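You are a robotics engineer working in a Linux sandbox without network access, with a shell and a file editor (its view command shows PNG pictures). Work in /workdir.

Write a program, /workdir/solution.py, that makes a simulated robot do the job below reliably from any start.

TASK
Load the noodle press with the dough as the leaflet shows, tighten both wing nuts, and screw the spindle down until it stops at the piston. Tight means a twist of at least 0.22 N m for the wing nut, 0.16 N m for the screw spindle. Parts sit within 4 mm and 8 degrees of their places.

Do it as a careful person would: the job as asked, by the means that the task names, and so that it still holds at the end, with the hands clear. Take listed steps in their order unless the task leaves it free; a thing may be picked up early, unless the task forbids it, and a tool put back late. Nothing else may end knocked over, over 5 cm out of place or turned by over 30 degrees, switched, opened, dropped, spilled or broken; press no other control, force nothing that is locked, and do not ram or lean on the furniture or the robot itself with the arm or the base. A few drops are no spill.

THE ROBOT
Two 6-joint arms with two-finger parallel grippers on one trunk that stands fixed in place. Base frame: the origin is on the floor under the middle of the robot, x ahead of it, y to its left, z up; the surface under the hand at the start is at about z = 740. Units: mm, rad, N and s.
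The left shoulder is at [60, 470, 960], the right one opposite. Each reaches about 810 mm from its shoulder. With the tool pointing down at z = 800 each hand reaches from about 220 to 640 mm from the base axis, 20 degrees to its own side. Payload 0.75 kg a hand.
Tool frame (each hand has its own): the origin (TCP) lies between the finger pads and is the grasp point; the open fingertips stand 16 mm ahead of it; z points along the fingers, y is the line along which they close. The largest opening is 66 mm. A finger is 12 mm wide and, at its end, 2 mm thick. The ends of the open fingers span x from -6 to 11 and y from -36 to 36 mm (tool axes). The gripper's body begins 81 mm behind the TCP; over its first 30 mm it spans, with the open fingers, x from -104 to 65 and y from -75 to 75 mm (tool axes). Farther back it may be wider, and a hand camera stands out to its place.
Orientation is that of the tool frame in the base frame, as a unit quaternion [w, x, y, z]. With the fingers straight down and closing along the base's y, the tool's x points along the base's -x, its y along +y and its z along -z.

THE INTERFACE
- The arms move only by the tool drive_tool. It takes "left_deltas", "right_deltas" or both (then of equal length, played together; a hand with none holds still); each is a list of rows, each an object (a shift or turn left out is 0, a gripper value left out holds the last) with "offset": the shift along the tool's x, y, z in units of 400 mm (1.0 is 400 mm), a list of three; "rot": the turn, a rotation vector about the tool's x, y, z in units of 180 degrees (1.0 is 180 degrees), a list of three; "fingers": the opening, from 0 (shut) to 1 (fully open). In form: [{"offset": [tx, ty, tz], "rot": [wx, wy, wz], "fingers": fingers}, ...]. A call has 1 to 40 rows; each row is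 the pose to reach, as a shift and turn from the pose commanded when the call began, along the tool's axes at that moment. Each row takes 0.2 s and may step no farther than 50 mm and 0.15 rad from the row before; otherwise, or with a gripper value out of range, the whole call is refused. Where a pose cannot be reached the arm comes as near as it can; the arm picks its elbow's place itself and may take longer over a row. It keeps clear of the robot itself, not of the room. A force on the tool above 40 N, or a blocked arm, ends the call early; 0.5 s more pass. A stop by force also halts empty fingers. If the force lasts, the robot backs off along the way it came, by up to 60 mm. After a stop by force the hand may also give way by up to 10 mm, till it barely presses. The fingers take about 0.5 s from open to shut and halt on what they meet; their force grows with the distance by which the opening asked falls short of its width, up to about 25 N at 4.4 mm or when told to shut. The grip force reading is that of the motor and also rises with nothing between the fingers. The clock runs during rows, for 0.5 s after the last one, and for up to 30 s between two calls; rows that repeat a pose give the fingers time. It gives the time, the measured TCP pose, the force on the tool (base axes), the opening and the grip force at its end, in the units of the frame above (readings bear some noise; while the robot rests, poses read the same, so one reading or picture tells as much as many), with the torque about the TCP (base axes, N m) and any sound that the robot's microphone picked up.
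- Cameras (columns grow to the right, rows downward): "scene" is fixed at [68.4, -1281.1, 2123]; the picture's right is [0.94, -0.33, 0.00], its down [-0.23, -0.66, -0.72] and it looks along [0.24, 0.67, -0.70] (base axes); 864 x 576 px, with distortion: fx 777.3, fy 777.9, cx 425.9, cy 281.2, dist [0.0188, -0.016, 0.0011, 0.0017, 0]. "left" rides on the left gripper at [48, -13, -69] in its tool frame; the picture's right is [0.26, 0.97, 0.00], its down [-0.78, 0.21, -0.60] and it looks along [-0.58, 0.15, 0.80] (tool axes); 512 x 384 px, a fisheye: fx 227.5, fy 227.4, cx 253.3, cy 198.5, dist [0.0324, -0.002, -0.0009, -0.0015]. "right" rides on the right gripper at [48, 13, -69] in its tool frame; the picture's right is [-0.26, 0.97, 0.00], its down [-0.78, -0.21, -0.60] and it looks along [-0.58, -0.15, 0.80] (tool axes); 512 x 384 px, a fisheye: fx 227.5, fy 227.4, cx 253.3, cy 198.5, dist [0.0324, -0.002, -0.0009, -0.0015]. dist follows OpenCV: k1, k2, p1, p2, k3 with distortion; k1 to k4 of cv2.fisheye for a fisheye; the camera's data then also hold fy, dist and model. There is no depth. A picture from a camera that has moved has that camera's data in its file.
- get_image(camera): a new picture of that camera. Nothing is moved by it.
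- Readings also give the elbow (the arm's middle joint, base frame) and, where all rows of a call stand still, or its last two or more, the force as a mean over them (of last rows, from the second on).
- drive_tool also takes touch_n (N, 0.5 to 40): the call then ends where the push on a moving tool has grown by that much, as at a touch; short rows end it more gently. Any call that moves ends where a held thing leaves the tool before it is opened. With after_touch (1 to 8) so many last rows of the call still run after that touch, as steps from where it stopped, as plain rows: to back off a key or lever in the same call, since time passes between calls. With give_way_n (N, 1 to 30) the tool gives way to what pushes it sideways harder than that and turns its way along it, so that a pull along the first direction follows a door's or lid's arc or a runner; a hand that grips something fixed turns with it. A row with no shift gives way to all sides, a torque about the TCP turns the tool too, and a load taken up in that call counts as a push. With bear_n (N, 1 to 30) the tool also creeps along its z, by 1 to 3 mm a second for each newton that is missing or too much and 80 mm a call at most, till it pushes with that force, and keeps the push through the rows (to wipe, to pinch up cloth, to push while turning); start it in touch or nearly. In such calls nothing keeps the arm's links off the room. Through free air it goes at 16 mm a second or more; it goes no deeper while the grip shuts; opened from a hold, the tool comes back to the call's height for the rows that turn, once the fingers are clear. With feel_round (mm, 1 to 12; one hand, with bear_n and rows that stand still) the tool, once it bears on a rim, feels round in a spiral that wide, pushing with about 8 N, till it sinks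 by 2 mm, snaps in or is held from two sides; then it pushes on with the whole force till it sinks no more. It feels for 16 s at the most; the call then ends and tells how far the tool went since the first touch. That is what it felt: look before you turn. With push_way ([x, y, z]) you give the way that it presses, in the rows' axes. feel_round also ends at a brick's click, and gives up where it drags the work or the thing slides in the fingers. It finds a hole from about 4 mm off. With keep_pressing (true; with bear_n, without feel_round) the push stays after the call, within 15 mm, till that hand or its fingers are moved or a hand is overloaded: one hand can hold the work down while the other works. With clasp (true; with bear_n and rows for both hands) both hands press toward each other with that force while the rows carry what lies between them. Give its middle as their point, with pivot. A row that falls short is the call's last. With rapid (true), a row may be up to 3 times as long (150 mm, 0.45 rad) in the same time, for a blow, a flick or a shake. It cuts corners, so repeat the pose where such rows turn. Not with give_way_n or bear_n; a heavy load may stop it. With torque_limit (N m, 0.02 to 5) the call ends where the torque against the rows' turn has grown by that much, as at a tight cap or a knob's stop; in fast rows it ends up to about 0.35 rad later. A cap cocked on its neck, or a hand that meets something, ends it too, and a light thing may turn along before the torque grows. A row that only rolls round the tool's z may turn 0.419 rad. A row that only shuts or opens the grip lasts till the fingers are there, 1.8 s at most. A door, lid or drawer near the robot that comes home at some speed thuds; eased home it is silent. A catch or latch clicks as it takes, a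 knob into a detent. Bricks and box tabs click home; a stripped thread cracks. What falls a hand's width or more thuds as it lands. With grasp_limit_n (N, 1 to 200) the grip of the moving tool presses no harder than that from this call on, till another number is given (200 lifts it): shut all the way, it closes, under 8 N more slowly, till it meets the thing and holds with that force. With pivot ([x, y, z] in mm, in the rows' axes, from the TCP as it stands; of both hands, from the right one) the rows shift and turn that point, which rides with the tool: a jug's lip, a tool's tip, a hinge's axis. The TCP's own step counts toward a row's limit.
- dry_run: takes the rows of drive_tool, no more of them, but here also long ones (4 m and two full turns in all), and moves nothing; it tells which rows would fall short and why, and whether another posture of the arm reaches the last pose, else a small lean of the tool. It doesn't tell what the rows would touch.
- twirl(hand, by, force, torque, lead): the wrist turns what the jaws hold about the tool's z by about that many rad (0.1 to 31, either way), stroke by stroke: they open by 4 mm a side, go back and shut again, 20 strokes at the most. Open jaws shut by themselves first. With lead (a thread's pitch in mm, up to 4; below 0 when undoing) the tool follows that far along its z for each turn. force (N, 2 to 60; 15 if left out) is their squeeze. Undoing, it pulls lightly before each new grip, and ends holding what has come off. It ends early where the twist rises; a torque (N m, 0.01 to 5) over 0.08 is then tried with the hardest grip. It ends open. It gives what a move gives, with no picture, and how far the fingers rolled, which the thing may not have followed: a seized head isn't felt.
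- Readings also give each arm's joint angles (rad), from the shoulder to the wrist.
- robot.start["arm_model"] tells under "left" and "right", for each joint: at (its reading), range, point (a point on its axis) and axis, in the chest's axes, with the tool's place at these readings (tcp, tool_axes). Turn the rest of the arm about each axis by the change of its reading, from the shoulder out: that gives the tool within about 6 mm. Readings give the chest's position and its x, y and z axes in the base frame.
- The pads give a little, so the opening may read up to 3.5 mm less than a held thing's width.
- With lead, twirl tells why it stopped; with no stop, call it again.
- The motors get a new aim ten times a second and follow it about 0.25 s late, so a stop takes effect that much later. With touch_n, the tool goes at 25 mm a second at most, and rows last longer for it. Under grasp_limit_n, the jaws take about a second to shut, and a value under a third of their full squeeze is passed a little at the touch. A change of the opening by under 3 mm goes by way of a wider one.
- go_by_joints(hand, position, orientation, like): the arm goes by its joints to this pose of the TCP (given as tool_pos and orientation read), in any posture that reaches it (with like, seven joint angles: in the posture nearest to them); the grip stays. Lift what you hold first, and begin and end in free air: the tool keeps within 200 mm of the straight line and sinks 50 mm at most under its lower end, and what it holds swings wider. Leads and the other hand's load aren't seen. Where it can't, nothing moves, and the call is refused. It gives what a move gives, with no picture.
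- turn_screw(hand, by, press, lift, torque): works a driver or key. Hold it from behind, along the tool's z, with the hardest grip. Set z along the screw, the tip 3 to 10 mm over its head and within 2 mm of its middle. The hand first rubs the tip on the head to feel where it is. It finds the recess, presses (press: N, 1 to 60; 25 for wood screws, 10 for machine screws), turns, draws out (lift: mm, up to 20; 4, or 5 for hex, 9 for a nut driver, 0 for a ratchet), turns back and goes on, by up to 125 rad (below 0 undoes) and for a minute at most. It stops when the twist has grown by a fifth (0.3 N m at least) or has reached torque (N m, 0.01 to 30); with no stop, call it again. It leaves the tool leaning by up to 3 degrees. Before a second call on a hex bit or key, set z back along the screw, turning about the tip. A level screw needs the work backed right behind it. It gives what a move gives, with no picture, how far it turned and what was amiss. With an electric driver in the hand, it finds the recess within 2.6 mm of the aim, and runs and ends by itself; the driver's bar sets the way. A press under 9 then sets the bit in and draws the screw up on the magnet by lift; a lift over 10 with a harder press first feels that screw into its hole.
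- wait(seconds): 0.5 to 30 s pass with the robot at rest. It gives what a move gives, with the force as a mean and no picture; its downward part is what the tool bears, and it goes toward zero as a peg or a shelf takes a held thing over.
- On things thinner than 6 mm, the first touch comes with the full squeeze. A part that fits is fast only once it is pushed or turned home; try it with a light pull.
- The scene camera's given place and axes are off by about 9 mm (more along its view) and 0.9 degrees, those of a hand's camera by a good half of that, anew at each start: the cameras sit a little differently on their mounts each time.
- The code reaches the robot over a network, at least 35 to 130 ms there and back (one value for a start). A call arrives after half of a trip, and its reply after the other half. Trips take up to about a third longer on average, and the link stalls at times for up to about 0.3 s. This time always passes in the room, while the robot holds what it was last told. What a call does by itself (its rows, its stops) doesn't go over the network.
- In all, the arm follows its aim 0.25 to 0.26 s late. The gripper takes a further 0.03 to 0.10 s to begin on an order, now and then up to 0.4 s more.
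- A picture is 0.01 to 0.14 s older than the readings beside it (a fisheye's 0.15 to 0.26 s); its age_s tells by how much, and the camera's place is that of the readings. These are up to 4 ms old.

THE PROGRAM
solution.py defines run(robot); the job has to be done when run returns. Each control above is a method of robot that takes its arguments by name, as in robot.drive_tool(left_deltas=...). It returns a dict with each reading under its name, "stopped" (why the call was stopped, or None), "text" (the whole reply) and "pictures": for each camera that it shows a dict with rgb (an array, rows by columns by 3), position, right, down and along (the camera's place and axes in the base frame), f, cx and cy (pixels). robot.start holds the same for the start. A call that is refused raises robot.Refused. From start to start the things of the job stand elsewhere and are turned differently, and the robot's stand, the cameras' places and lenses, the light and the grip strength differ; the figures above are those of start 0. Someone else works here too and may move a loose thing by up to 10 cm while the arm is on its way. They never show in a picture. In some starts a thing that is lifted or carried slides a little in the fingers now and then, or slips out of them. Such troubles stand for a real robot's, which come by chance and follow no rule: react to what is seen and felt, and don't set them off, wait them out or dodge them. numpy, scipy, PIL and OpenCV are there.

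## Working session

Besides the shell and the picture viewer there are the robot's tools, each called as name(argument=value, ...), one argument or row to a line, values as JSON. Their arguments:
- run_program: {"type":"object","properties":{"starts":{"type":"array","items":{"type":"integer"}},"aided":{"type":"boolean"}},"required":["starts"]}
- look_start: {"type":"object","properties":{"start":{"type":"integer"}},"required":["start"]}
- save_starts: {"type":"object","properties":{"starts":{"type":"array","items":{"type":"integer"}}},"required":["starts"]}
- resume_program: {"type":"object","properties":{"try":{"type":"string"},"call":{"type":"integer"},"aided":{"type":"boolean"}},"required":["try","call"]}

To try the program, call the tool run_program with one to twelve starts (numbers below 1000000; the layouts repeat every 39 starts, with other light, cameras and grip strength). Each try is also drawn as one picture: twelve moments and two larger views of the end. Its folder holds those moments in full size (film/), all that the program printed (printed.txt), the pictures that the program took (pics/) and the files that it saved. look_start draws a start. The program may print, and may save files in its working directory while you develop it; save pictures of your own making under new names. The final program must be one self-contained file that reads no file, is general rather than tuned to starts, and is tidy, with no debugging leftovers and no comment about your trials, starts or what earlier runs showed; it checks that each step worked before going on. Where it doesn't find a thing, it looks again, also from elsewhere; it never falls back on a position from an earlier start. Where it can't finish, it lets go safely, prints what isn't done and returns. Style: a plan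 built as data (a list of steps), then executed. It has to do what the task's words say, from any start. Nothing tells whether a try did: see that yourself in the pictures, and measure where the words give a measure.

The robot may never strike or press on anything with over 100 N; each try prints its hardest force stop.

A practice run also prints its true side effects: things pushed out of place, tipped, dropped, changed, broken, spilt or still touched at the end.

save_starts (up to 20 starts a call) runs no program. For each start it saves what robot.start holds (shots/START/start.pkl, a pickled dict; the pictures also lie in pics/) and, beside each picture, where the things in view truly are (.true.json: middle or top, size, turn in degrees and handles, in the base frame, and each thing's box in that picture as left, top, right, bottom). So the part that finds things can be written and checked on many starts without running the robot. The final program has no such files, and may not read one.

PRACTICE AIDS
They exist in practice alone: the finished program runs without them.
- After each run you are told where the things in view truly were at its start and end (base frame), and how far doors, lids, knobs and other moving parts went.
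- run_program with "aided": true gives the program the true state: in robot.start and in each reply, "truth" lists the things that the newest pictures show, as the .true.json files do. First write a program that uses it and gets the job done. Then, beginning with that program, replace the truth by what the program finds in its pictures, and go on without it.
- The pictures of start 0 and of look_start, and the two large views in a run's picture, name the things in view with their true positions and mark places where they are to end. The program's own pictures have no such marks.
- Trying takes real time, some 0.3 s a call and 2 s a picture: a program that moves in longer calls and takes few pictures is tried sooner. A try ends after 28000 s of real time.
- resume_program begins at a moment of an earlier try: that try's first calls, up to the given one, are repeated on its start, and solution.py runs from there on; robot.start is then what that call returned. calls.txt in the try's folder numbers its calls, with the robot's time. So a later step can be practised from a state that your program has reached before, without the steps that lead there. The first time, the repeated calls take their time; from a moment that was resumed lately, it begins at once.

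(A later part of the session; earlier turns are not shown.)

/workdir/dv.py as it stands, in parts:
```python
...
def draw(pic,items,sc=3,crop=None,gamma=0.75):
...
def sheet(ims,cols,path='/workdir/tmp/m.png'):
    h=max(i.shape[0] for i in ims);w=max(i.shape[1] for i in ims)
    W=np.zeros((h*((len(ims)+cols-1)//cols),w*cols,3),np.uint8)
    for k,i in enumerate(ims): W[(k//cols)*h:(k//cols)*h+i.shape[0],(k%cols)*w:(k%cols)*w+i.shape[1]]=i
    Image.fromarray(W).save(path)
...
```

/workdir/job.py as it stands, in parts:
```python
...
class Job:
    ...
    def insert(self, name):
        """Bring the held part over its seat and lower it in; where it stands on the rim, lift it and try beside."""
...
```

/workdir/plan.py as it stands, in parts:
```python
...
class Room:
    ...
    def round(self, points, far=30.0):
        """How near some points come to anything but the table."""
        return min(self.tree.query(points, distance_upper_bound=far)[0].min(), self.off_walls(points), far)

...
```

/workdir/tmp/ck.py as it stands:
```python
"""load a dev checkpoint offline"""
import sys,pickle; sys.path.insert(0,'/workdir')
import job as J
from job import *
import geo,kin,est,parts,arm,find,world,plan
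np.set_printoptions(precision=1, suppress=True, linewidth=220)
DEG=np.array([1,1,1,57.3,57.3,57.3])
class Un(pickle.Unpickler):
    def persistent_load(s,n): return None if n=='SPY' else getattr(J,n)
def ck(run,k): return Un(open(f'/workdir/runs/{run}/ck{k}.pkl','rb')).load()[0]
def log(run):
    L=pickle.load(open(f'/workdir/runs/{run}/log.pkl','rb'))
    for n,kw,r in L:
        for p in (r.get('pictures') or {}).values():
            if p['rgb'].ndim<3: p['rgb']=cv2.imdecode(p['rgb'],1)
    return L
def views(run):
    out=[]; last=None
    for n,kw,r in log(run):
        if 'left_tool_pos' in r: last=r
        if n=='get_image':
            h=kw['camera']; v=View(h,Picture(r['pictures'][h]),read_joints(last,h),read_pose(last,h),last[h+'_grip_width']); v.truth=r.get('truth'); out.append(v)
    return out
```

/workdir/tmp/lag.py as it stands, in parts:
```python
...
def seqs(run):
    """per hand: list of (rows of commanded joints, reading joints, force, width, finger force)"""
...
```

```bash
cd /workdir; sed -n '/STEP 5/,$p' runs/032_start0/trace.txt | cut -c1-190 | grep -v "sight stand" | head -150
```

```text
#101 t195 STEP 5 slide the press within reach for screwing
#101 t195  spot [(array([514. ,  17.6]), 0), (array([394. , -82.4]), 14)] []
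#111 t220   grip [(13.8, 24.9), (13.9, 25.0)] F [[-7.8, 4.4, 1.9], [-5.9, -4.7, 2.2]]
#119 t233 RECOVER the press is not yet within reach
#119 t233  spot [(array([394.9, -79. ]), 9), (array([394.9, -79. ]), 24)] []
#128 t256   grip [(13.8, 25.2), (13.8, 25.0)] F [[-2.1, 3.8, 2.7], [-1.5, -1.7, 3.5]]
#134 t263 STEP 6 lay the bridge bar on the posts
#134 t263  plan bar right merit 11.6 lean 0 side 0 yaw -90
#138 t275   sight bar p48 0.85 [ 429.1 -389.5] -135.4 d [ 0.  -0.5] TRUE [435.0, -387.0] z0.0 yaw45.0 tilt0
#139 t278   alight hop30 [ 2.7 -0.6  1.9 -0.2 -0.4 -0. ] F [1.5, 0.2, 1.9]
#140 t280   alight hop10 [-1.2 -0.4 -0.5 -0.1  0.3 -0.4] F [-0.2, 0.2, 1.4]
#141 t280   sight bar p49 0.76 [ 429.  -389.4] -135.5 d [-0.2  0.1] TRUE [435.0, -387.0] z0.0 yaw45.0 tilt0
#142 t282   grip [(24.1, 24.6)] F [[-1.6, 0.1, 6.6]]
#144 t284   held bar p50 0.72 d [-0.5  0.5  0.5  1.5 -0.1 -0.2] 
#146 t288   held bar p51 0.70 d [ 0.4  0.  -0.4 -0.2  0.  -0. ] 
#147 t290   alight hop10 [-1.5  1.6 -6.5 -0.4  0.4  0.6] F [3.4, 3.8, 1.2]
#148 t290   held bar p52 0.70 d [-0.  -0.  -0.  -0.1  0.   0. ] 
#149 t293   alight hop15 [-0.3 -0.2 -4.9 -0.3  0.2  0.3] F [3.4, 3.4, -1.1]
#150 t293   held bar p53 0.71 d [-0.3  0.2 -0.3 -1.3  0.7 -0. ] 
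#154 t298   rider bar p54 0.81 d [ 0.1  0.7  1.1  0.6  0.3 -0. ] [  0.1   0.7 182.1] tilt 0.7 TRUE [404.0, -73.0] z181.0 yaw109.0 tilt0
#154 t298 STEP 7 set the first wing nut on its stud
#154 t298  plan nut 1 right merit 10.7 lean -7 side 0 yaw -120
#156 t303   sight nut 1 p55 0.78 [ 453.6 -260.2] -127.3 d [0.  0.3] TRUE [460.0, -259.0] z0.0 yaw53.0 tilt0
#157 t306   alight hop30 [ 0.1 -1.1 -0.4  0.1  0.1 -0.2] F [-0.6, -1.1, 2.8]
#158 t306   sight nut 1 p56 0.55 [ 453.6 -260.2] -126.4 d [0. 0.] TRUE [460.0, -259.0] z0.0 yaw53.0 tilt0
#159 t307   grip [(17.4, 24.9)] F [[-1.5, -1.3, 2.0]]
#161 t309   held nut 1 p57 0.50 d [-0.7  0.7  3.   0.2  3.5  1. ] 
#163 t312   held nut 1 p58 0.49 d [-1.2 -0.3  0.5 -0.1 -1.8  0.5] 
#164 t315   alight hop10 [ 0.1 -0.1  2.2  0.3 -0.3  0. ] F [8.0, 10.0, 3.1]
#165 t315   held nut 1 p59 0.52 d [ 1.2  0.3 -0.6 -0.7  1.6 -0.9] 
#166 t317   alight hop15 [ 0.3  0.3  0.6 -0.1  0.2 -0.3] F [6.3, 9.6, 3.4]
#167 t317   held nut 1 p60 0.55 d [ 0.4  0.2 -0.7 -0.3  0.7 -0.4] 
#171 t321   rider nut 1 p61 0.78 d [-0.7 -0.6 -2.   1.4 -1.  -0.3] [ -0.7  57.4 200. ] tilt 1.7 TRUE [386.0, -19.0] z202.0 yaw78.0 tilt0
#171 t321 STEP 8 tighten the first wing nut
#174 t329   rider nut 1 p62 0.52 d [ 0.9  0.2  1.3 -2.4  4.2 -0.6] [  0.2  57.6 201.4] tilt 3.3 TRUE [386.0, -19.0] z202.0 yaw78.0 tilt0
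#175 t332   alight hop28 [-0.3  0.6  3.   0.1 -0.4 -0.1] F [8.7, 11.4, 2.6]
#176 t334   alight hop10 [-0.6  1.3  1.3  0.2 -0.4 -0.1] F [8.4, 11.6, 3.3]
#177 t336   alight hop10 [-1.6  1.1  2.4  0.   0.  -0.1] F [8.0, 11.8, 3.0]
#178 t338   alight hop10 [-1.1  0.8 -0.6  0.  -0.1 -0. ] F [9.6, 11.7, 1.8]
#179 t338   rider nut 1 p63 0.62 d [ 0.2  0.5  3.5  6.8 -6.3  1. ] [  0.4  58.2 204.9] tilt 6.6 TRUE [386.0, -19.0] z202.0 yaw78.0 tilt0
#180 t341   alight hop10 [-1.6  0.8 -0.8  0.  -0.1  0.4] F [9.8, 12.5, 2.3]
#181 t343   alight hop10 [-0.6  0.8 -0.1 -0.1 -0.1  0.4] F [8.9, 13.0, 2.4]
#182 t345   alight hop10 [-0.2 -0.2  0.1 -0.1 -0.   0.4] F [9.1, 13.1, 2.6]
#183 t347   grip [(17.3, 13.6)] F [[7.8, 10.9, 0.5]]
#185 t350   roll 1.43 stop False T [-0.07, 0.04, 0.06] F [-2.5, -3.7, -0.1] miss [ 0.9 -2.   1. ] w 17.3
#189 t357   grip [(17.8, 14.2)] F [[9.0, 10.2, 3.4]]
#190 t360   roll 3.14 stop False T [0.0, 0.03, 0.09] F [2.2, 2.5, -0.3] miss [ 1.4 -1.6  1.2] w 17.8
#193 t363   rider nut 1 p64 0.79 d [-0.  -0.4 -2.7 -1.4 -3.8  1.1] [ -0.   57.6 201.9] tilt 4.0 TRUE [384.0, -19.0] z202.0 yaw178.0 tilt0
#195 t367   grip [(17.8, 13.7)] F [[-4.0, -3.3, -3.1]]
#196 t370   roll 3.21 stop False T [-0.06, 0.13, 0.11] F [6.8, 8.5, 3.0] miss [ 0.2 -0.9  0.2] w 17.8
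#200 t377   grip [(17.7, 13.7)] F [[1.0, 1.9, 0.1]]
#201 t380   roll 3.15 stop False T [0.12, -0.05, 0.11] F [-4.9, -7.2, -3.5] miss [-1.4 -0.9  0.8] w 17.7
#205 t386   grip [(17.6, 13.2)] F [[0.9, 1.8, -0.6]]
#206 t389   roll 3.17 stop False T [-0.03, 0.04, 0.09] F [1.1, 1.5, -0.4] miss [-1.8 -0.8  1.8] w 17.6
#210 t396   grip [(17.7, 14.9)] F [[-6.0, -8.0, -1.1]]
#211 t400   roll 3.15 stop False T [-0.08, 0.08, 0.09] F [5.6, 8.5, 2.0] miss [-0.8 -0.6  3.1] w 17.3
#214 t403   rider nut 1 p65 0.65 d [-0.2 -0.7 -0.6 -1.1 -1.9  2.2] [ -0.2  57.3 200.2] tilt 2.2 TRUE [382.0, -19.0] z199.0 yaw178.0 tilt0
#216 t407   grip [(17.5, 14.9)] F [[-1.3, -2.4, 0.2]]
#217 t410   roll 3.21 stop False T [-0.02, -0.01, 0.11] F [5.6, 6.4, 0.1] miss [ 1.  -1.1  1.6] w 17.4
#221 t417   grip [(17.4, 14.7)] F [[-6.9, -8.9, -4.0]]
#222 t421   roll 3.16 stop False T [-0.02, 0.03, 0.08] F [1.7, 2.4, -0.1] miss [ 1.  -1.   1.6] w 17.4
#226 t428   grip [(17.6, 14.1)] F [[7.0, 9.5, 2.9]]
#227 t431   roll 3.15 stop False T [0.04, -0.06, 0.06] F [-1.6, -1.1, 0.0] miss [ 0.1 -1.1  2.7] w 17.4
#231 t438   grip [(17.5, 13.8)] F [[-0.6, -1.3, -0.7]]
#232 t441   roll 3.16 stop False T [0.06, -0.11, 0.09] F [3.2, 4.5, 0.4] miss [ 0.6 -1.1  3.5] w 17.1
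#235 t444   rider nut 1 p66 0.58 d [ 0.3 -0.7 -1.6 -1.1 -1.8  2.7] [  0.3  57.3 197.4] tilt 2.1 TRUE [381.0, -20.0] z197.0 yaw178.0 tilt0
#237 t448   grip [(17.5, 14.1)] F [[2.1, 3.1, -0.1]]
#238 t451   roll 3.22 stop False T [-0.04, -0.1, 0.07] F [5.3, 7.7, -0.4] miss [ 0.8 -0.8  0.8] w 17.5
#242 t458   grip [(17.5, 14.0)] F [[5.2, 6.7, 0.6]]
#243 t462   roll 3.15 stop False T [-0.06, -0.01, 0.06] F [-1.5, -1.6, 0.5] miss [-0.8 -0.6  2.4] w 17.5
#247 t468   grip [(17.6, 14.1)] F [[5.0, 7.8, 1.1]]
#248 t471   roll 3.15 stop True T [0.04, 0.0, -0.02] F [-4.0, -4.9, 0.7] miss [0.  0.1 0.1] w 17.0
#249 t472   grip [(16.0, 24.4)] F [[1.1, 1.0, 1.7]]
#250 t473   roll 0.12 stop False T [0.17, 0.17, 0.68] F [-6.3, -10.1, 0.1] miss [-1.  -0.3  0.1] w 15.9
#254 t476   rider nut 1 p67 0.50 d [-0.6  0.3 -0.4 -0.8  1.3 23.7] [ -0.6  58.3 196.3] tilt 1.5 TRUE [380.0, -20.0] z195.0 yaw50.0 tilt0
#254 t476 STEP 9 set the second wing nut on its stud
#254 t476  plan nut 2 right merit 9.9 lean -7 side 0 yaw 90
#257 t483   sight nut 2 p68 0.78 [ 615.9 -211.4] 142.9 d [3.  1.4] TRUE [620.0, -210.0] z0.0 yaw143.0 tilt0
#258 t485 TEXT right hand out of reach, approached as far as the arm can: row 8 (row 8: joint 2 at its end (1 is at the shoulder); short by 5.0 mm and 0.0 rad)
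#258 t485   alight hop30 [14.6 10.5 59.3  2.8 -4.2  0.4] F [-21.8, -11.8, 7.3]
#259 t487   alight hop10 [ 9.9  7.4 43.6  2.1 -2.9  0.3] F [-29.4, -14.0, 7.2]
#260 t489   alight hop10 [ 8.8  5.5 28.6  1.5 -2.7  0.3] F [-6.8, -3.1, 5.1]
#261 t491   alight hop10 [ 7.5  4.2 26.2  1.2 -2.2  0.1] F [-9.1, -4.6, 5.6]
#262 t493   alight hop10 [ 6.4  3.9 24.8  1.1 -2.1 -0.1] F [-12.2, -5.6, 7.3]
#263 t495   alight hop10 [ 2.2  1.1  9.8  0.5 -1.2  0.2] F [-3.6, -2.1, 4.2]
#264 t495   sight nut 2 p69 0.62 [ 615.  -212.2] 142.6 d [-0.9 -0.8] TRUE [620.0, -210.0] z0.0 yaw143.0 tilt0
#265 t498   alight hop10 [ 1.5  1.6  9.5  0.4 -0.7 -0.1] F [-10.5, -5.6, 5.2]
#266 t500   alight hop10 [ 0.3  0.8  6.3  0.3 -0.5  0. ] F [-8.7, -4.1, 5.4]
#267 t502   alight hop10 [-0.7  0.2  3.7  0.1 -0.2  0.3] F [-3.4, -1.9, 4.5]
#268 t503 TEXT right hand out of reach, approached as far as the arm can: row 4 (row 4: joint 2 at its end (1 is at the shoulder); short by 12.0 mm and 0.017 rad)
#268 t503   alight hop10 [ 4.5  2.4 24.2  0.6 -1.2 -0.1] F [-9.2, -4.3, 5.8]
#269 t505   alight hop10 [-0.8 -0.5  7.4 -0.1 -0.   0.1] F [-2.7, -0.9, 4.2]
#270 t507   alight hop10 [-1.7 -1.1 11.5 -0.2  0.1  0. ] F [-21.8, -10.4, 6.3]
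#271 t508   grip [(0.1, 19.5)] F [[-27.4, -14.8, 6.5]]
#273 t511 RECOVER the nut 2 is not where it was
#280 t527   sight nut 2 p72 0.90 [ 612.4 -212.7] 143.7 d [ 4.4 -0.7] TRUE [620.0, -210.0] z0.0 yaw143.0 tilt0
#280 t527   sight nut 2 p72 0.90 [ 613.2 -212.8] 143.6 d [ 0.8 -0.1] TRUE [620.0, -210.0] z0.0 yaw143.0 tilt0
#280 t527   sight nut 2 p72 0.91 [ 613.2 -213. ] 143.3 d [ 0.  -0.2] TRUE [620.0, -210.0] z0.0 yaw143.0 tilt0
#280 t527  find nut 2 True
#280 t527  plan nut 2 right merit 9.9 lean -7 side 0 yaw 90
#283 t536   sight nut 2 p73 0.75 [ 614.3 -212.5] 142.3 d [1.1 0.6] TRUE [620.0, -210.0] z0.0 yaw143.0 tilt0
#284 t539   alight hop30 [ 6.   8.  41.   1.6 -2.2  1. ] F [-2.9, -2.7, 0.1]
#285 t541   alight hop10 [ 5.5  7.2 32.8  1.4 -2.1  0.4] F [-5.3, -2.3, 0.6]
#286 t543   alight hop10 [ 5.6  7.4 31.3  1.5 -2.1  0.6] F [-1.1, -1.1, 1.5]
#287 t545   alight hop10 [ 4.   5.  25.4  0.8 -1.6  0.1] F [-6.3, -3.1, 1.4]
#288 t547   alight hop10 [ 3.5  4.7 20.4  0.8 -1.6  0.4] F [-7.1, -3.8, 1.7]
#289 t549   alight hop10 [ 7.5  2.9 21.   1.1 -1.9 -0.1] F [3.4, 0.9, 1.2]
#290 t549   sight nut 2 p74 0.70 [ 614.3 -212.7] 143.4 d [-0.  -0.2] TRUE [620.0, -210.0] z0.0 yaw143.0 tilt0
#291 t551   alight hop10 [ 3.4  1.4 12.2  0.6 -0.8  0.3] F [-3.4, -1.6, 2.0]
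#292 t553   alight hop10 [ 0.3 -0.7  6.4 -0.  -0.1  0.3] F [-13.4, -7.3, 2.4]
#293 t555   alight hop10 [ 2.8  1.1  7.5  0.5 -0.7  0.1] F [-0.8, -1.2, 2.6]
#294 t558   alight hop10 [ 2.1  0.5  5.1  0.4 -0.5  0.1] F [-6.6, -3.5, 2.3]
#295 t560   alight hop10 [ 1.4 -0.3  0.8  0.1 -0.4  0.2] F [1.8, 0.5, 2.5]
#296 t561   grip [(17.1, 25.7)] F [[-9.5, -5.5, 3.2]]
#298 t562   held nut 2 p75 0.48 d [ 0.3  0.6  0.4 -0.3 -4.4  0.6] 
#300 t566   held nut 2 p76 0.52 d [-1.8 -0.3  2.8 -0.7  2.3 -0.1] 
#301 t568   alight hop10 [-3.6 -1.6 38.8  2.3 -2.2  0.9] F [2.4, 3.1, 2.4]
#302 t568   held nut 2 p77 0.50 d [-0.3  0.   0.6 -0.3 -0.  -0.2] 
#303 t570   alight hop15 [-2.  -1.4 29.2  1.8 -1.7  0.4] F [-2.2, -0.7, 0.9]
#305 t574   alight hop15 [-2.  -1.6 29.9  2.  -1.8  0.2] F [-0.9, 0.0, 1.8]
#307 t577   alight hop15 [-2.1 -1.7 30.2  1.9 -1.8  0.2] F [0.5, 1.3, 1.7]
#309 t580   alight hop10 [-2.9 -3.2 31.8  2.1 -1.8  0.3] F [3.0, 3.9, 2.7]
#310 t580   held nut 2 p78 0.51 d [ 0.   0.  -0.1  0.  -0.2  0. ] 
#311 t582   alight hop15 [-1.1 -2.  29.1  1.8 -1.9  0.2] F [1.3, 0.6, 2.1]
#313 t585   alight hop15 [-0.8 -3.2 28.5  1.9 -2.1 -0. ] F [1.9, 1.4, 1.9]
#315 t588   alight hop15 [-0.9 -3.  28.1  2.  -2.1  0.3] F [0.5, -0.2, 1.4]
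#317 t591   alight hop10 [-2.3 -1.8 27.9  1.9 -1.8  0.6] F [4.6, 5.4, 1.8]
#318 t591   held nut 2 p79 0.51 d [-0.1 -0.  -0.   0.1 -0.3 -0. ] 
#319 t593   alight hop15 [-1.8 -2.  26.6  1.6 -1.8  0.4] F [0.8, 1.0, 2.0]
#321 t596   alight hop15 [-1.6 -0.9 26.9  1.5 -2.2  0.3] F [1.2, 1.4, 1.8]
#323 t599   alight hop15 [-3.  -0.6 25.8  1.7 -2.1  0.5] F [0.7, 1.5, 2.1]
#325 t602   alight hop10 [-3.1 -0.6 26.2  1.8 -2.   0.5] F [3.7, 3.7, 2.5]
#326 t602   held nut 2 p80 0.51 d [-0.   0.   0.1  0.   0.1  0. ] 
#327 t605   alight hop15 [-1.2 -1.6 24.2  1.7 -1.6  0.1] F [0.4, 0.8, 2.3]
#329 t608   alight hop15 [-1.2 -2.6 25.   1.7 -1.9  0. ] F [1.4, 0.8, 2.2]
#331 t611   alight hop15 [-0.8 -2.2 24.7  1.9 -1.8 -0.1] F [1.5, 1.5, 3.0]
#333 t614   alight hop10 [-1.8 -2.  24.6  1.8 -1.8  0.4] F [3.4, 4.9, 2.6]
#334 t614   held nut 2 p81 0.52 d [-0.  -0.   0.   0.1  0.   0. ] 
#335 t616   alight hop15 [-1.3 -1.9 23.7  1.8 -1.6  0. ] F [0.5, 2.2, 2.7]
#337 t619   alight hop15 [-0.8 -2.2 23.5  1.6 -1.8 -0.1] F [1.7, 0.9, 2.1]
#339 t622   alight hop15 [-2.8 -0.6 23.3  1.7 -1.6  0.4] F [0.4, 1.7, 2.9]
#341 t625   alight hop10 [-2.1 -0.8 26.   2.  -1.7  0.3] F [2.2, 3.4, 1.8]
#342 t625   held nut 2 p82 0.52 d [-0.   0.  -0.   0.  -0.2  0. ] 
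#343 t628   alight hop15 [-0.5 -1.6 21.4  1.4 -1.6  0.3] F [1.5, 2.1, 2.8]
#345 t630   alight hop15 [-0.3 -2.9 21.3  1.7 -1.9 -0.1] F [1.2, 1.3, 2.3]
#347 t634   alight hop15 [-0.  -3.6 21.9  1.6 -1.9 -0.3] F [2.0, -0.1, 1.9]
#349 t636 RECOVER the nut 2 does not go in
#352 t646   held nut 2 p83 0.34 d [ 0.2  0.3  0.2 -0.3  1.   0.4] 
#352 t646   held nut 2 p83 0.25 d [-9.   1.7 -6.   1.3 -3.6  2.2] 
#353 t648 RECOVER the nut 2 is not to be made out in the fingers
```

```bash
cd /workdir && cat > tmp/c.py <<'E'
import sys; sys.path.insert(0,'/workdir/tmp')
from lag import *
run,h,t0,t1=sys.argv[1],sys.argv[2],float(sys.argv[3]),float(sys.argv[4])
for c in seqs(run)[h]:
    Q=c['Q']
    if t0<=c['t']<=t1: print(f"{c['t']:.0f}",len(Q),np.round(Q[-1],2)*10,'move',(Q[-1]-Q[0])*1000,'err',(c['q']-Q[-1])*1000,c['F'],c['ff'],c['stop'] or '')
E
python3 tmp/c.py 032_start0 right 455 490
```

```text
456 3 [  9.4   7.1   7.5   0.5  16.1 -20.5] move [ 0.   0.4  0.8 -0.  -0.8  0. ] err [ 1.3 31.2  6.6 -0.3 -2.9  5.6] [7.3, 10.3, 1.7] 0.1 
458 3 [  9.4   7.1   7.5   0.5  16.1 -20.5] move [0. 0. 0. 0. 0. 0.] err [ 2.7 26.9 10.1 -0.3 -2.   3.1] [5.2, 6.7, 0.6] 14.0 
462 9 [ 9.4  7.1  7.5  0.5 16.1 11. ] move [   0.    0.    0.    0.    0. 3151.] err [  3.9  27.7   9.5  -1.2  -0.5 -11.2] [-1.5, -1.6, 0.5] 14.7 
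463 3 [ 9.4  7.1  7.5  0.5 16.1 11. ] move [0. 0. 0. 0. 0. 0.] err [ 4.3 28.4  7.6 -2.4  2.3 -4.8] [-0.6, 0.0, -0.1] 0.0 
465 9 [  9.4   7.1   7.5   0.5  16.1 -20.6] move [    0.      0.      0.      0.      0.  -3155.6] err [ 3.4 28.9  7.8 -1.4 -0.1 12.3] [3.2, 4.5, -0.3] 0.0 
466 3 [  9.4   7.1   7.5   0.5  16.1 -20.6] move [-0.  -0.5  1.1 -0.  -1.  -0. ] err [ 2.9 28.3  8.  -0.3 -1.   7.9] [3.3, 4.8, 0.9] 0.1 
468 3 [  9.4   7.1   7.5   0.5  16.1 -20.6] move [0. 0. 0. 0. 0. 0.] err [ 2.9 28.3  8.  -0.3 -1.   7.9] [5.0, 7.8, 1.1] 14.1 
471 9 [ 9.4  7.1  7.5  0.5 16.1 10.9] move [   0.    0.    0.    0.    0. 3151.] err [   6.2   26.    12.     1.7   16.8 -599.9] [-4.0, -4.9, 0.7] 12.1 stopped in row 8 (right hand): the torque grew by the amount asked; the commanded pose is now the measured one
472 3 [ 9.5  7.4  7.6  0.5 16.2  4.9] move [0. 0. 0. 0. 0. 0.] err [ 0.3  0.9 -1.6 -1.4  2.3 -8. ] [1.1, 1.0, 1.7] 24.4 
473 2 [ 9.5  7.4  7.6  0.5 16.2  6.1] move [  0.   0.   0.   0.   0. 120.] err [  0.9   0.7  -1.3   0.4   5.6 -37.3] [-6.3, -10.1, 0.1] 23.7 
474 2 [ 9.5  7.4  7.6  0.5 16.2  5.9] move [  0.   0.   0.   0.   0. -20.] err [  1.4  -0.2   0.4  -1.    3.5 -17. ] [0.5, -0.7, 1.3] 24.0 
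475 3 [ 9.5  7.4  7.6  0.5 16.2  5.9] move [0. 0. 0. 0. 0. 0.] err [  0.7   1.3  -2.1   0.4   2.9 -13.3] [-1.1, -1.8, -0.4] 0.0 
476 6 [ 9.4  7.7  5.6  0.6 17.7  5.9] move [  -8.1   30.5 -201.5    6.8  149.9   -0.7] err [  2.6  -0.8  -4.8  -3.    5.  -14.2] [-7.8, -10.6, -4.4] 0.0 
482 22 [  4.6  11.3   5.4  -0.7  13.6 -19.2] move [ -477.2   364.1   -19.6  -126.4  -408.6 -2513.9] err [   5.3   36.1 -142.1   15.7   67.6  -11.6] [-5.8, -2.8, 5.2] 0.0 
483 3 [  4.6  11.3   5.4  -0.7  13.6 -19.2] move [0. 0. 0. 0. 0. 0.] err [   5.4   41.3 -146.5   12.9   66.8  -13.2] [-5.0, -1.9, 4.6] 0.1 
485 12 [  4.6  12.2   4.8  -0.7  13.4 -18.9] move [  0.2  87.9 -61.3  -1.3 -26.3  29.3] err [  5.  -47.7 -67.4  16.1  45.7 -18.7] [-21.8, -11.8, 7.3] 0.0 
487 8 [  4.6  12.3   4.8  -0.8  13.3 -18.9] move [-0.4  7.5  7.5 -5.8 -7.5  6.3] err [  5.  -54.  -26.6  20.2  29.3 -21.3] [-29.4, -14.0, 7.2] 0.0 
489 8 [  4.6  12.4   4.9  -0.8  13.2 -18.8] move [-0.2  7.5  7.5 -4.9 -7.5  4.4] err [  5.7 -46.6 -14.4  16.5  11.5 -21.1] [-6.8, -3.1, 5.1] 0.1 
```

```bash
cd /workdir && sed -n '/STEP 7/,$p' runs/032_start8/trace.txt | cut -c1-170 | grep -v -E "sight stand| grip \[\(17" | head -120
```

```text
#138 t251 STEP 7 set the first wing nut on its stud
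#138 t251  plan nut 1 right merit 10.9 lean -7 side 0 yaw -90
#141 t257   sight nut 1 p51 0.70 [ 523.9 -272.2] -11.9 d [2.  1.3] TRUE [527.0, -277.0] z0.0 yaw167.0 tilt0
#142 t260   alight hop30 [-0.7 -1.  -0.8  0.1  0.4 -0.5] F [-5.1, -1.6, 2.0]
#143 t260   sight nut 1 p52 0.63 [ 523.9 -272.1] -11.6 d [0.  0.1] TRUE [527.0, -277.0] z0.0 yaw167.0 tilt0
#146 t263   held nut 1 p53 0.51 d [-1.7  0.2  0.9  0.2 -5.7  0.9] 
#148 t267   held nut 1 p54 0.54 d [ 0.1  0.6  0.5 -0.8  6.1 -0.7] 
#149 t269   alight hop10 [ 1.  -0.5  3.1  0.1 -0.6 -0.1] F [3.1, 4.6, 1.5]
#150 t269   held nut 1 p55 0.53 d [-0.2  0.   0.5 -0.4  0.6 -0.2] 
#151 t271   alight hop15 [ 0.8 -0.9  0.2 -0.2 -0.2  0.1] F [4.2, 5.7, 6.6]
#152 t271   held nut 1 p56 0.64 d [-0.6 -0.1  0.2 -0.5 -3.8  0.3] 
#156 t275   rider nut 1 p57 0.74 d [ 0.  -0.6  1.   1.6  0.5  0.1] [  0.   57.4 203. ] tilt 1.7 TRUE [323.0, 9.0] z202.0 yaw116.0 tilt0
#156 t275 STEP 8 tighten the first wing nut
#159 t283   rider nut 1 p58 0.57 d [-0.4  0.1  0.6  1.3  1.2  0.1] [ -0.4  57.4 203.6] tilt 3.4 TRUE [323.0, 9.0] z202.0 yaw116.0 tilt0
#160 t286   alight hop28 [-0.   0.1  1.9  0.1 -0.5  0.4] F [7.2, 12.7, 1.3]
#161 t288   alight hop10 [-0.4  0.5  4.3  0.1 -0.2  0.3] F [4.6, 6.8, 1.0]
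#162 t290   alight hop10 [-0.5 -0.  -1.4 -0.2 -0.1  0.3] F [7.3, 12.0, 2.7]
#163 t290   rider nut 1 p59 0.61 d [ 0.4  0.3 -2.  -6.1 -1.7 -0.7] [  0.1  57.7 201.6] tilt 3.2 TRUE [323.0, 9.0] z202.0 yaw116.0 tilt0
#164 t292   alight hop10 [-0.1  0.2  2.8  0.2 -0.  -0.4] F [3.8, 6.0, 3.2]
#165 t294   alight hop10 [-0.2  0.5 -2.7 -0.1  0.1 -0.5] F [5.4, 9.1, 1.7]
#166 t296   alight hop10 [-0.2  0.5 -2.  -0.2  0.1 -0.2] F [5.6, 8.7, 2.4]
#167 t298   alight hop10 [-0.3 -0.3 -4.2 -0.4  0.3 -0.1] F [3.9, 6.5, -0.8]
#168 t300   alight hop10 [-0.3  0.3 -2.5 -0.2  0.  -0. ] F [7.0, 12.2, 1.3]
#169 t302   alight hop10 [-0.3  0.1 -1.1 -0.2  0.1  0. ] F [6.8, 12.2, 1.3]
#172 t308   roll 2.15 stop False T [-0.05, -0.06, 0.14] F [6.8, 10.7, 0.2] miss [ 1.2 -0.6  1.6] w 17.3
#177 t318   roll 3.15 stop False T [-0.01, -0.11, 0.1] F [7.1, 6.9, -0.2] miss [ 3.4 -0.5  4.5] w 17.7
#180 t321   rider nut 1 p60 0.72 d [-0.2 -0.2  0.2 -1.2 -3.8  1.9] [ -0.2  57.8 201.3] tilt 4.0 TRUE [323.0, 9.0] z201.0 yaw175.0 tilt0
#183 t329   roll 3.25 stop False T [0.11, -0.17, 0.1] F [1.4, 2.4, -0.7] miss [ 1.5 -0.4  3.9] w 17.7
#188 t340   roll 3.16 stop False T [0.15, -0.06, 0.12] F [1.8, 3.4, -0.4] miss [ 0.7 -0.1  4.5] w 17.3
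#193 t350 STOPPED stopped in row 8 (right hand): the held thing left the tool; the commanded pose is now the measured one
#195 t353 RECOVER stopped in row 8 (right hand): the held thing left the tool; the commanded pose is now the measured one
#198 t360   rider nut 1 p61 0.61 d [ 0.1  0.  -0.7 -0.9 -2.3 12.9] [  0.1  58.  200.1] tilt 2.5 TRUE [322.0, 9.0] z200.0 yaw4.0 tilt0
#199 t363   alight hop28 [ 0.6  1.7 15.1  1.8 -1.1  0.8] F [6.5, 12.8, 2.1]
#200 t365   alight hop10 [ 0.2  1.  13.7  1.4 -0.9  0.6] F [4.0, 7.2, 1.1]
#201 t367   alight hop10 [-0.   1.2 13.2  1.1 -0.5  0.4] F [4.5, 6.3, 1.7]
#202 t369   alight hop10 [-0.1  0.6  3.9  0.5 -0.2  0.4] F [5.3, 8.8, 2.1]
#203 t371   alight hop10 [ 0.2  0.7  3.7  0.5 -0.2 -0.2] F [4.2, 7.4, 2.1]
#204 t373   alight hop10 [-0.   0.1 -0.   0.  -0.  -0.1] F [5.2, 7.9, 2.0]
#205 t373   rider nut 1 p62 0.54 d [ 0.1 -0.2  1.2  0.   7.5  1.2] [  0.2  57.8 201.3] tilt 5.1 TRUE [322.0, 9.0] z200.0 yaw4.0 tilt0
#206 t375   alight hop10 [ 0.2 -0.2 -6.  -0.5  0.4 -0.7] F [5.3, 8.9, 1.9]
#207 t377   alight hop10 [ 0.8  0.2 -2.8 -0.5  0.3 -0.3] F [5.4, 9.7, 2.3]
#208 t379   alight hop10 [ 0.6 -0.5 -4.5 -0.5  0.4 -0. ] F [2.4, 4.5, -0.6]
#209 t381   alight hop10 [ 1.2  0.9 -2.4  0.1  0.1 -0. ] F [7.7, 11.7, 1.9]
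#210 t383   alight hop10 [ 0.7 -0.6 -1.5 -0.3  0.1 -0.1] F [7.0, 10.0, 1.5]
#213 t390   roll 3.36 stop False T [-0.06, 0.06, 0.1] F [9.4, 15.2, 0.4] miss [1.1 0.  0.3] w 17.6
#217 t397   grip [(0.0, 0.1)] F [[3.9, 6.3, 1.2]]
#219 t400 RECOVER the fingers have missed the nut 1
#221 t401   rider nut 1 p63 0.74 d [ 0.3  0.2 -1.6 -0.2 -2.5 -3. ] [  0.3  58.2 199.5] tilt 2.5 TRUE [322.0, 9.0] z199.0 yaw170.0 tilt0
#222 t404   alight hop28 [ 0.   2.8 14.7  1.7 -1.1  0.2] F [6.2, 11.8, 2.6]
#223 t406   alight hop10 [-0.6  1.5 12.4  1.2 -0.8  0.2] F [5.5, 9.4, 2.6]
#224 t408   alight hop10 [-0.   0.7 12.   1.  -0.7  0. ] F [3.3, 6.3, 2.4]
#225 t410   alight hop10 [ 0.2 -0.6  2.4  0.5  0.  -0.2] F [4.9, 8.6, 2.9]
#226 t412   alight hop10 [ 1.1  0.2  5.7  0.6 -0.1 -0.2] F [3.1, 6.4, 2.1]
#227 t414   alight hop10 [ 0.9 -0.4  3.   0.1  0.1 -0.2] F [3.9, 5.8, 1.5]
#228 t414   rider nut 1 p64 0.73 d [-0.1 -0.3 -0.1 -1.1 -1.4  0.8] [  0.3  57.9 199.3] tilt 4.1 TRUE [322.0, 9.0] z199.0 yaw170.0 tilt0
#229 t416   alight hop10 [ 2.  -1.5 -5.8 -0.5 -0.1  0.3] F [7.1, 10.6, 1.6]
#230 t418   alight hop10 [ 1.3  0.  -1.5 -0.1  0.   0.4] F [5.0, 10.2, 2.2]
#231 t420   alight hop10 [ 0.9 -0.9 -3.1 -0.3  0.1  0.3] F [6.7, 11.9, 2.6]
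#232 t422   alight hop10 [ 0.6 -0.3 -0.2 -0.1  0.  -0.2] F [6.4, 10.1, 1.8]
#235 t428   roll 3.11 stop False T [-0.1, 0.01, 0.13] F [5.8, 9.6, -0.1] miss [ 1.4  0.6 -0.5] w 17.3
#240 t438   roll 3.15 stop False T [0.11, -0.05, 0.1] F [2.2, 2.2, 0.2] miss [2.5 0.2 2.5] w 17.7
#243 t441   rider nut 1 p65 0.62 d [-0.3  0.2  0.8  1.3  6.5  2.9] [ -0.3  58.2 199.8] tilt 6.6 TRUE [322.0, 9.0] z198.0 yaw175.0 tilt0
#246 t449 STOPPED stopped in row 9 (right hand): the held thing left the tool; the commanded pose is now the measured one
#248 t452 RECOVER stopped in row 9 (right hand): the held thing left the tool; the commanded pose is now the measured one
#251 t459   rider nut 1 p66 0.60 d [-0.3  0.1 -0.2  1.8  0.4 21.7] [ -0.6  58.3 199.6] tilt 7.2 TRUE [322.0, 9.0] z197.0 yaw21.0 tilt0
#252 t462   alight hop28 [-1.2  2.8 14.5  2.  -0.7  1. ] F [6.5, 12.5, 1.7]
#253 t464   alight hop10 [-0.6  2.  19.6  2.  -0.7  1. ] F [2.9, 6.0, 1.8]
#254 t466   alight hop10 [ 0.7  1.1 10.2  1.  -0.6  0.4] F [4.3, 6.4, 2.3]
#255 t468   alight hop10 [ 0.6  0.9  1.2  0.6 -0.3  0.1] F [5.6, 8.8, 1.7]
#256 t468   rider nut 1 p67 0.68 d [-0.4 -0.1 -1.1 -1.6  0.   3. ] [ -1.   58.2 198.5] tilt 7.4 TRUE [322.0, 9.0] z197.0 yaw21.0 tilt0
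#257 t470   alight hop10 [ 0.6  0.2  2.1  0.2 -0.1 -0.1] F [4.5, 7.5, 4.0]
#258 t472   alight hop10 [ 0.6  0.1  0.5  0.1 -0.3 -0.2] F [2.8, 7.0, 2.1]
#261 t480   roll 3.65 stop False T [0.02, -0.1, 0.09] F [5.3, 8.3, 0.0] miss [ 1.5  0.4 -2.6] w 17.5
#266 t490   roll 3.15 stop False T [0.08, -0.04, 0.12] F [-2.5, -3.5, -0.3] miss [1.  0.1 3.7] w 17.7
#269 t493   rider nut 1 p68 0.61 d [ 0.2  0.2 -1.9 -0.8 -1.9  2.9] [  0.2  58.2 196.4] tilt 2.1 TRUE [322.0, 9.0] z196.0 yaw-4.0 tilt0
#272 t501   roll 3.22 stop False T [0.11, -0.13, 0.07] F [3.4, 3.7, -0.4] miss [ 1.7  0.3 -1.3] w 17.7
#277 t511   roll 3.16 stop True T [0.04, 0.06, -0.09] F [-3.6, -8.0, -0.8] miss [-0.1  0.1  0. ] w 15.8
#278 t512   grip [(15.3, 33.1)] F [[-0.1, -0.4, 3.2]]
#279 t512   roll 0.12 stop False T [0.06, 0.01, 0.18] F [-3.1, -6.0, 0.2] miss [-0.8 -0.3 -0. ] w 14.8
#280 t513   roll 0.12 stop False T [-0.05, 0.18, 0.71] F [-2.9, -7.1, 0.1] miss [-1.3 -0.2 -0. ] w 14.7
#284 t517   rider nut 1 p69 0.43 d [ 0.  -0.4  0.  -0.2  0.  19.4] [  0.   57.6 196.7] tilt 0.2 TRUE [320.0, 9.0] z195.0 yaw71.0 tilt0
#284 t517 STEP 9 set the second wing nut on its stud
#284 t517  plan nut 2 right merit 11.4 lean 0 side 0 yaw 60
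#287 t522   sight nut 2 p70 0.83 [469.9 -65.8] 38.9 d [1.1 1.6] TRUE [475.0, -69.0] z0.0 yaw38.0 tilt0
#288 t524   alight hop30 [ 6.4 13.8 13.4  2.3 -0.8  1.1] F [-1.7, -0.4, 2.5]
#289 t526   alight hop10 [ 7.7 10.3 12.5  1.8 -1.1  0.9] F [-10.0, -8.7, 1.4]
#290 t528   alight hop10 [10.4 11.7 17.3  2.  -1.9  0.6] F [-1.6, -1.2, 1.9]
#291 t530   alight hop10 [ 9.1 10.5 14.6  2.3 -2.   0.5] F [-1.7, -3.2, 0.6]
#292 t532   alight hop10 [ 7.8  8.2 12.8  1.7 -1.6  0.1] F [-4.1, -3.0, 1.7]
#293 t534   alight hop10 [ 6.6  6.7 10.3  1.4 -1.3 -0.2] F [-3.6, -3.1, 2.0]
#294 t534   sight nut 2 p71 0.79 [469.8 -65.9] 39.1 d [-0.1 -0.1] TRUE [475.0, -69.0] z0.0 yaw38.0 tilt0
#295 t537   alight hop10 [ 5.6  4.6  8.1  0.9 -1.  -0.3] F [-2.7, -2.3, 1.6]
#296 t538   alight hop10 [ 3.9  3.1  5.1  0.6 -0.6 -0. ] F [-5.3, -5.2, 1.3]
#297 t540   alight hop10 [ 2.   2.9  3.3  0.5 -0.3 -0. ] F [-4.7, -5.0, 2.5]
#298 t542   alight hop10 [ 2.4  2.8  5.7  0.9 -0.8 -0.1] F [1.3, 1.5, 2.1]
#299 t544   alight hop10 [-0.1 -0.9 -1.8 -0.4  0.2  0.1] F [-10.6, -8.4, 3.9]
#302 t547   held nut 2 p72 0.41 d [-0.2 -0.1  2.  -0.3  2.2 -0.1] 
#304 t550   held nut 2 p73 0.49 d [ 1.3  0.2 -2.  -0.2 -4.2 -0.2] 
#305 t553   alight hop10 [ 4.3  2.5  8.9  2.  -1.1  0.9] F [-0.1, 0.1, 2.1]
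#306 t553   held nut 2 p74 0.43 d [ 0.3  0.  -0.6 -0.1 -0.   0.1] 
#307 t555   alight hop15 [ 2.6  1.6  6.1  1.  -0.7  0.9] F [1.0, 1.1, 8.1]
#309 t558   alight hop15 [ 2.2  2.5  6.   1.1 -0.7  0.9] F [0.6, 1.8, 6.0]
#311 t561   alight hop15 [ 2.2  2.8  5.7  1.  -0.5  0.9] F [0.4, 0.3, 4.3]
#313 t564   alight hop10 [ 2.   2.7  4.8  0.9 -0.6  1. ] F [0.4, 1.2, 1.6]
#314 t564   held nut 2 p75 0.44 d [-1.6 -0.3  1.9  0.   2.1  0.3] 
#315 t566   alight hop15 [ 1.1  2.2  4.1  1.  -0.4  1.2] F [0.4, 1.1, 2.0]
#317 t569   alight hop15 [ 0.7  2.   3.5  1.1 -0.5  1.2] F [-0.1, 0.8, 2.2]
#318 t569   held nut 2 p76 0.55 d [-1.   0.4 -1.9 -0.4 -6.4 -0.3] 
#320 t572   alight hop15 [ 2.2  2.5  5.1  1.2 -0.7  0.7] F [1.5, 1.5, 3.3]
#322 t575   alight hop10 [ 2.5  1.2  3.6  0.8 -0.7  0.7] F [-0.3, -0.3, 2.0]
#323 t575   held nut 2 p77 0.56 d [ 0.   0.2 -0.6 -0.4 -1.1  0. ] 
#324 t578   alight hop15 [ 2.9  1.4  7.1  0.8 -0.7  0.7] F [1.2, 1.2, 10.6]
#326 t580   alight hop15 [ 2.8  1.1  7.1  0.9 -0.7  0.7] F [2.5, 2.2, 11.6]
#328 t583   alight hop15 [ 2.5  2.6  5.3  1.  -0.7  0.8] F [0.5, 2.0, 2.3]
#330 t586   alight hop10 [ 1.2  2.3  3.7  0.7 -0.5  0.7] F [1.1, 0.5, 2.6]
#331 t586   held nut 2 p78 0.50 d [ 0.3  0.1 -0.4 -0.4  0.4 -0.1] 
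#332 t589   alight hop15 [ 1.6  1.1  7.4  0.9 -0.6  0.5] F [2.1, 0.8, 12.6]
#334 t592   alight hop15 [ 0.8  1.3  7.7  0.8 -0.7  0.4] F [1.6, 1.4, 13.0]
#336 t594   alight hop15 [ 1.7  3.1  3.1  0.8 -0.7  0.4] F [0.8, 2.5, 2.9]
#337 t594   held nut 2 p79 0.50 d [-0.   0.  -0.1  0.  -0.2  0. ] 
```

```bash
cd /workdir && for s in 21 35; do sed -n '/STEP 7/,$p' runs/032_start$s/trace.txt | cut -c1-150 | grep -v -E "sight stand" | head -24; done; cat > tmp/b.py <<'E'
import sys; sys.path.insert(0,'/workdir'); sys.path.insert(0,'/workdir/tmp')
from ck import *
from dv import draw,sheet
ims=[]
for run,ps in (('032_start0',(56,57,59,63)),('032_start8',(53,55,59,72))):
    V=views(run)
    for p in ps: ims.append(draw(V[p-1].picture,[],3,(180,110,320,250),0.9))
sheet(ims,4)
E
python3 tmp/b.py
```

```text
#145 t284 STEP 7 set the first wing nut on its stud
#145 t284  plan nut 1 right merit 10.8 lean -7 side 0 yaw -90
#147 t292   sight nut 1 p51 0.73 [ 421.2 -341.8] -134.0 d [0.9 1.6] TRUE [418.0, -345.0] z0.0 yaw45.0 tilt0
#148 t296   alight hop30 [-0.3  2.4  0.2  0.1  0.1  0.3] F [-0.6, 0.4, 1.7]
#149 t296   sight nut 1 p52 0.55 [ 421.3 -341.7] -133.5 d [0.2 0.1] TRUE [418.0, -345.0] z0.0 yaw45.0 tilt0
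#150 t298   alight hop10 [ 0.1  2.3  0.4  0.2 -0.1  0. ] F [-2.2, 0.1, 2.3]
#151 t300   alight hop10 [-1.3  0.8 -0.8 -0.1  0.4  0.3] F [-2.7, 0.0, 2.3]
#152 t301   grip [(17.2, 32.6)] F [[-0.6, 0.0, 1.5]]
#154 t303   held nut 1 p53 0.39 d [-1.3  0.6  1.3 -0.2 -0.8 -0.3] 
#154 t303   held nut 1 p53 0.59 d [-3.9 -0.4  6.1 -6.4 14.1 -3.7] 
#155 t304 RECOVER the nut 1 is held so that it cannot be fitted
#156 t306 RECOVER the nut 1 is held so that it cannot be fitted
#158 t308   held nut 1 p54 0.57 d [ 0.1  0.1 -0.2  0.   0.1 -0.1] 
#159 t311   alight hop30 [ 2.1  1.2  0.4  0.3 -0.5 -0.3] F [1.0, 0.9, 2.0]
#162 t314   sight nut 1 p55 0.82 [ 374.  -397.9] -154.2 d [4.  2.1] TRUE [372.0, -401.0] z0.0 yaw25.0 tilt0
#162 t314  plan nut 1 right merit 10.8 lean -7 side 0 yaw -90
#165 t318   sight nut 1 p56 0.73 [ 374.7 -398. ] -154.9 d [ 0.7 -0.1] TRUE [372.0, -401.0] z0.0 yaw25.0 tilt0
#166 t321   alight hop30 [ 2.2  1.1  1.3  0.  -0.4 -0.3] F [1.3, 0.2, 3.3]
#167 t321   sight nut 1 p57 0.57 [ 375.1 -397.7] -154.2 d [0.4 0.2] TRUE [372.0, -401.0] z0.0 yaw25.0 tilt0
#168 t322   grip [(17.4, 32.7)] F [[-0.6, 0.3, 4.3]]
#170 t324   held nut 1 p58 0.43 d [ 1.   0.   1.2 -0.4  6.2 -0.5] 
#172 t328   held nut 1 p59 0.42 d [-1.1 -0.4  0.2 -1.   6.  -1. ] 
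#173 t331   alight hop10 [ 1.2  0.1  2.9  0.2 -0.6 -0.2] F [7.0, 7.3, 0.4]
#174 t331   held nut 1 p60 0.40 d [ 0.5 -0.3  0.2 -0.7  5.4 -0.6] 
#152 t297 STEP 7 set the first wing nut on its stud
#152 t297  plan nut 1 right merit 10.6 lean -7 side 0 yaw -90
#155 t306   sight nut 1 p55 0.63 [ 488.1 -217.6] -80.4 d [ 0.6 -0.6] TRUE [490.0, -216.0] z0.0 yaw-82.0 tilt0
#156 t308   alight hop30 [ 1.9  1.6  1.3  0.4 -0.3  0.2] F [0.2, 0.7, 1.5]
#157 t308   sight nut 1 p56 0.63 [ 488.1 -217.6] -81.4 d [0.1 0.1] TRUE [490.0, -216.0] z0.0 yaw-82.0 tilt0
#158 t311   alight hop10 [-0.1 -0.  -1.4  0.1  0.  -0.1] F [-1.6, -1.5, 1.9]
#159 t312   grip [(17.3, 33.5)] F [[0.5, -0.3, 1.6]]
#161 t314   held nut 1 p57 0.36 d [-0.6 -0.4  2.8 -0.4  3.   0.2] 
#161 t314   held nut 1 p57 0.40 d [-3.3 -2.1  9.5 -1.2 18.2  5.5] 
#162 t315 RECOVER the nut 1 is held so that it cannot be fitted
#163 t317 RECOVER the nut 1 is held so that it cannot be fitted
#165 t320   held nut 1 p58 0.46 d [ 0.5 -0.  -1.3 -0.3  0.5 -1.6] 
#166 t323   alight hop30 [ 0.4 -1.7  0.3 -0.2  0.  -0.2] F [-2.1, -1.1, 1.7]
#169 t326   sight nut 1 p59 0.65 [ 406.1 -402.1] -147.1 d [ 6.1 -2.1] TRUE [407.0, -399.0] z0.0 yaw-146.0 tilt0
#169 t326  plan nut 1 right merit 10.6 lean -7 side 0 yaw -90
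#172 t330   sight nut 1 p60 0.67 [ 406.4 -402.4] -146.4 d [ 0.3 -0.2] TRUE [407.0, -399.0] z0.0 yaw-146.0 tilt0
#173 t333   alight hop30 [ 1.6 -0.   0.9  0.2 -0.3 -0.2] F [0.2, 0.7, 2.1]
#174 t333   sight nut 1 p61 0.42 [ 406.6 -402.1] -146.5 d [0.2 0.3] TRUE [407.0, -399.0] z0.0 yaw-146.0 tilt0
#175 t334   grip [(17.6, 33.1)] F [[1.1, -0.7, 3.7]]
#177 t336   held nut 1 p62 0.23 d [-2.4 -0.8 -2.5  0.3 -1.3  0.7] 
#177 t336   held nut 1 p62 0.19 d [-7.1  2.8 -2.4 -4.7 16.  -5.4] 
#178 t338 RECOVER the nut 1 is not to be made out in the fingers
#180 t339   held nut 1 p63 0.24 d [-2.7  0.7 -0.8  0.   4.8 -0.6] 
#180 t339   held nut 1 p63 0.29 d [-14.2   1.2   0.7  -1.6  -8.7   8.7] 
```

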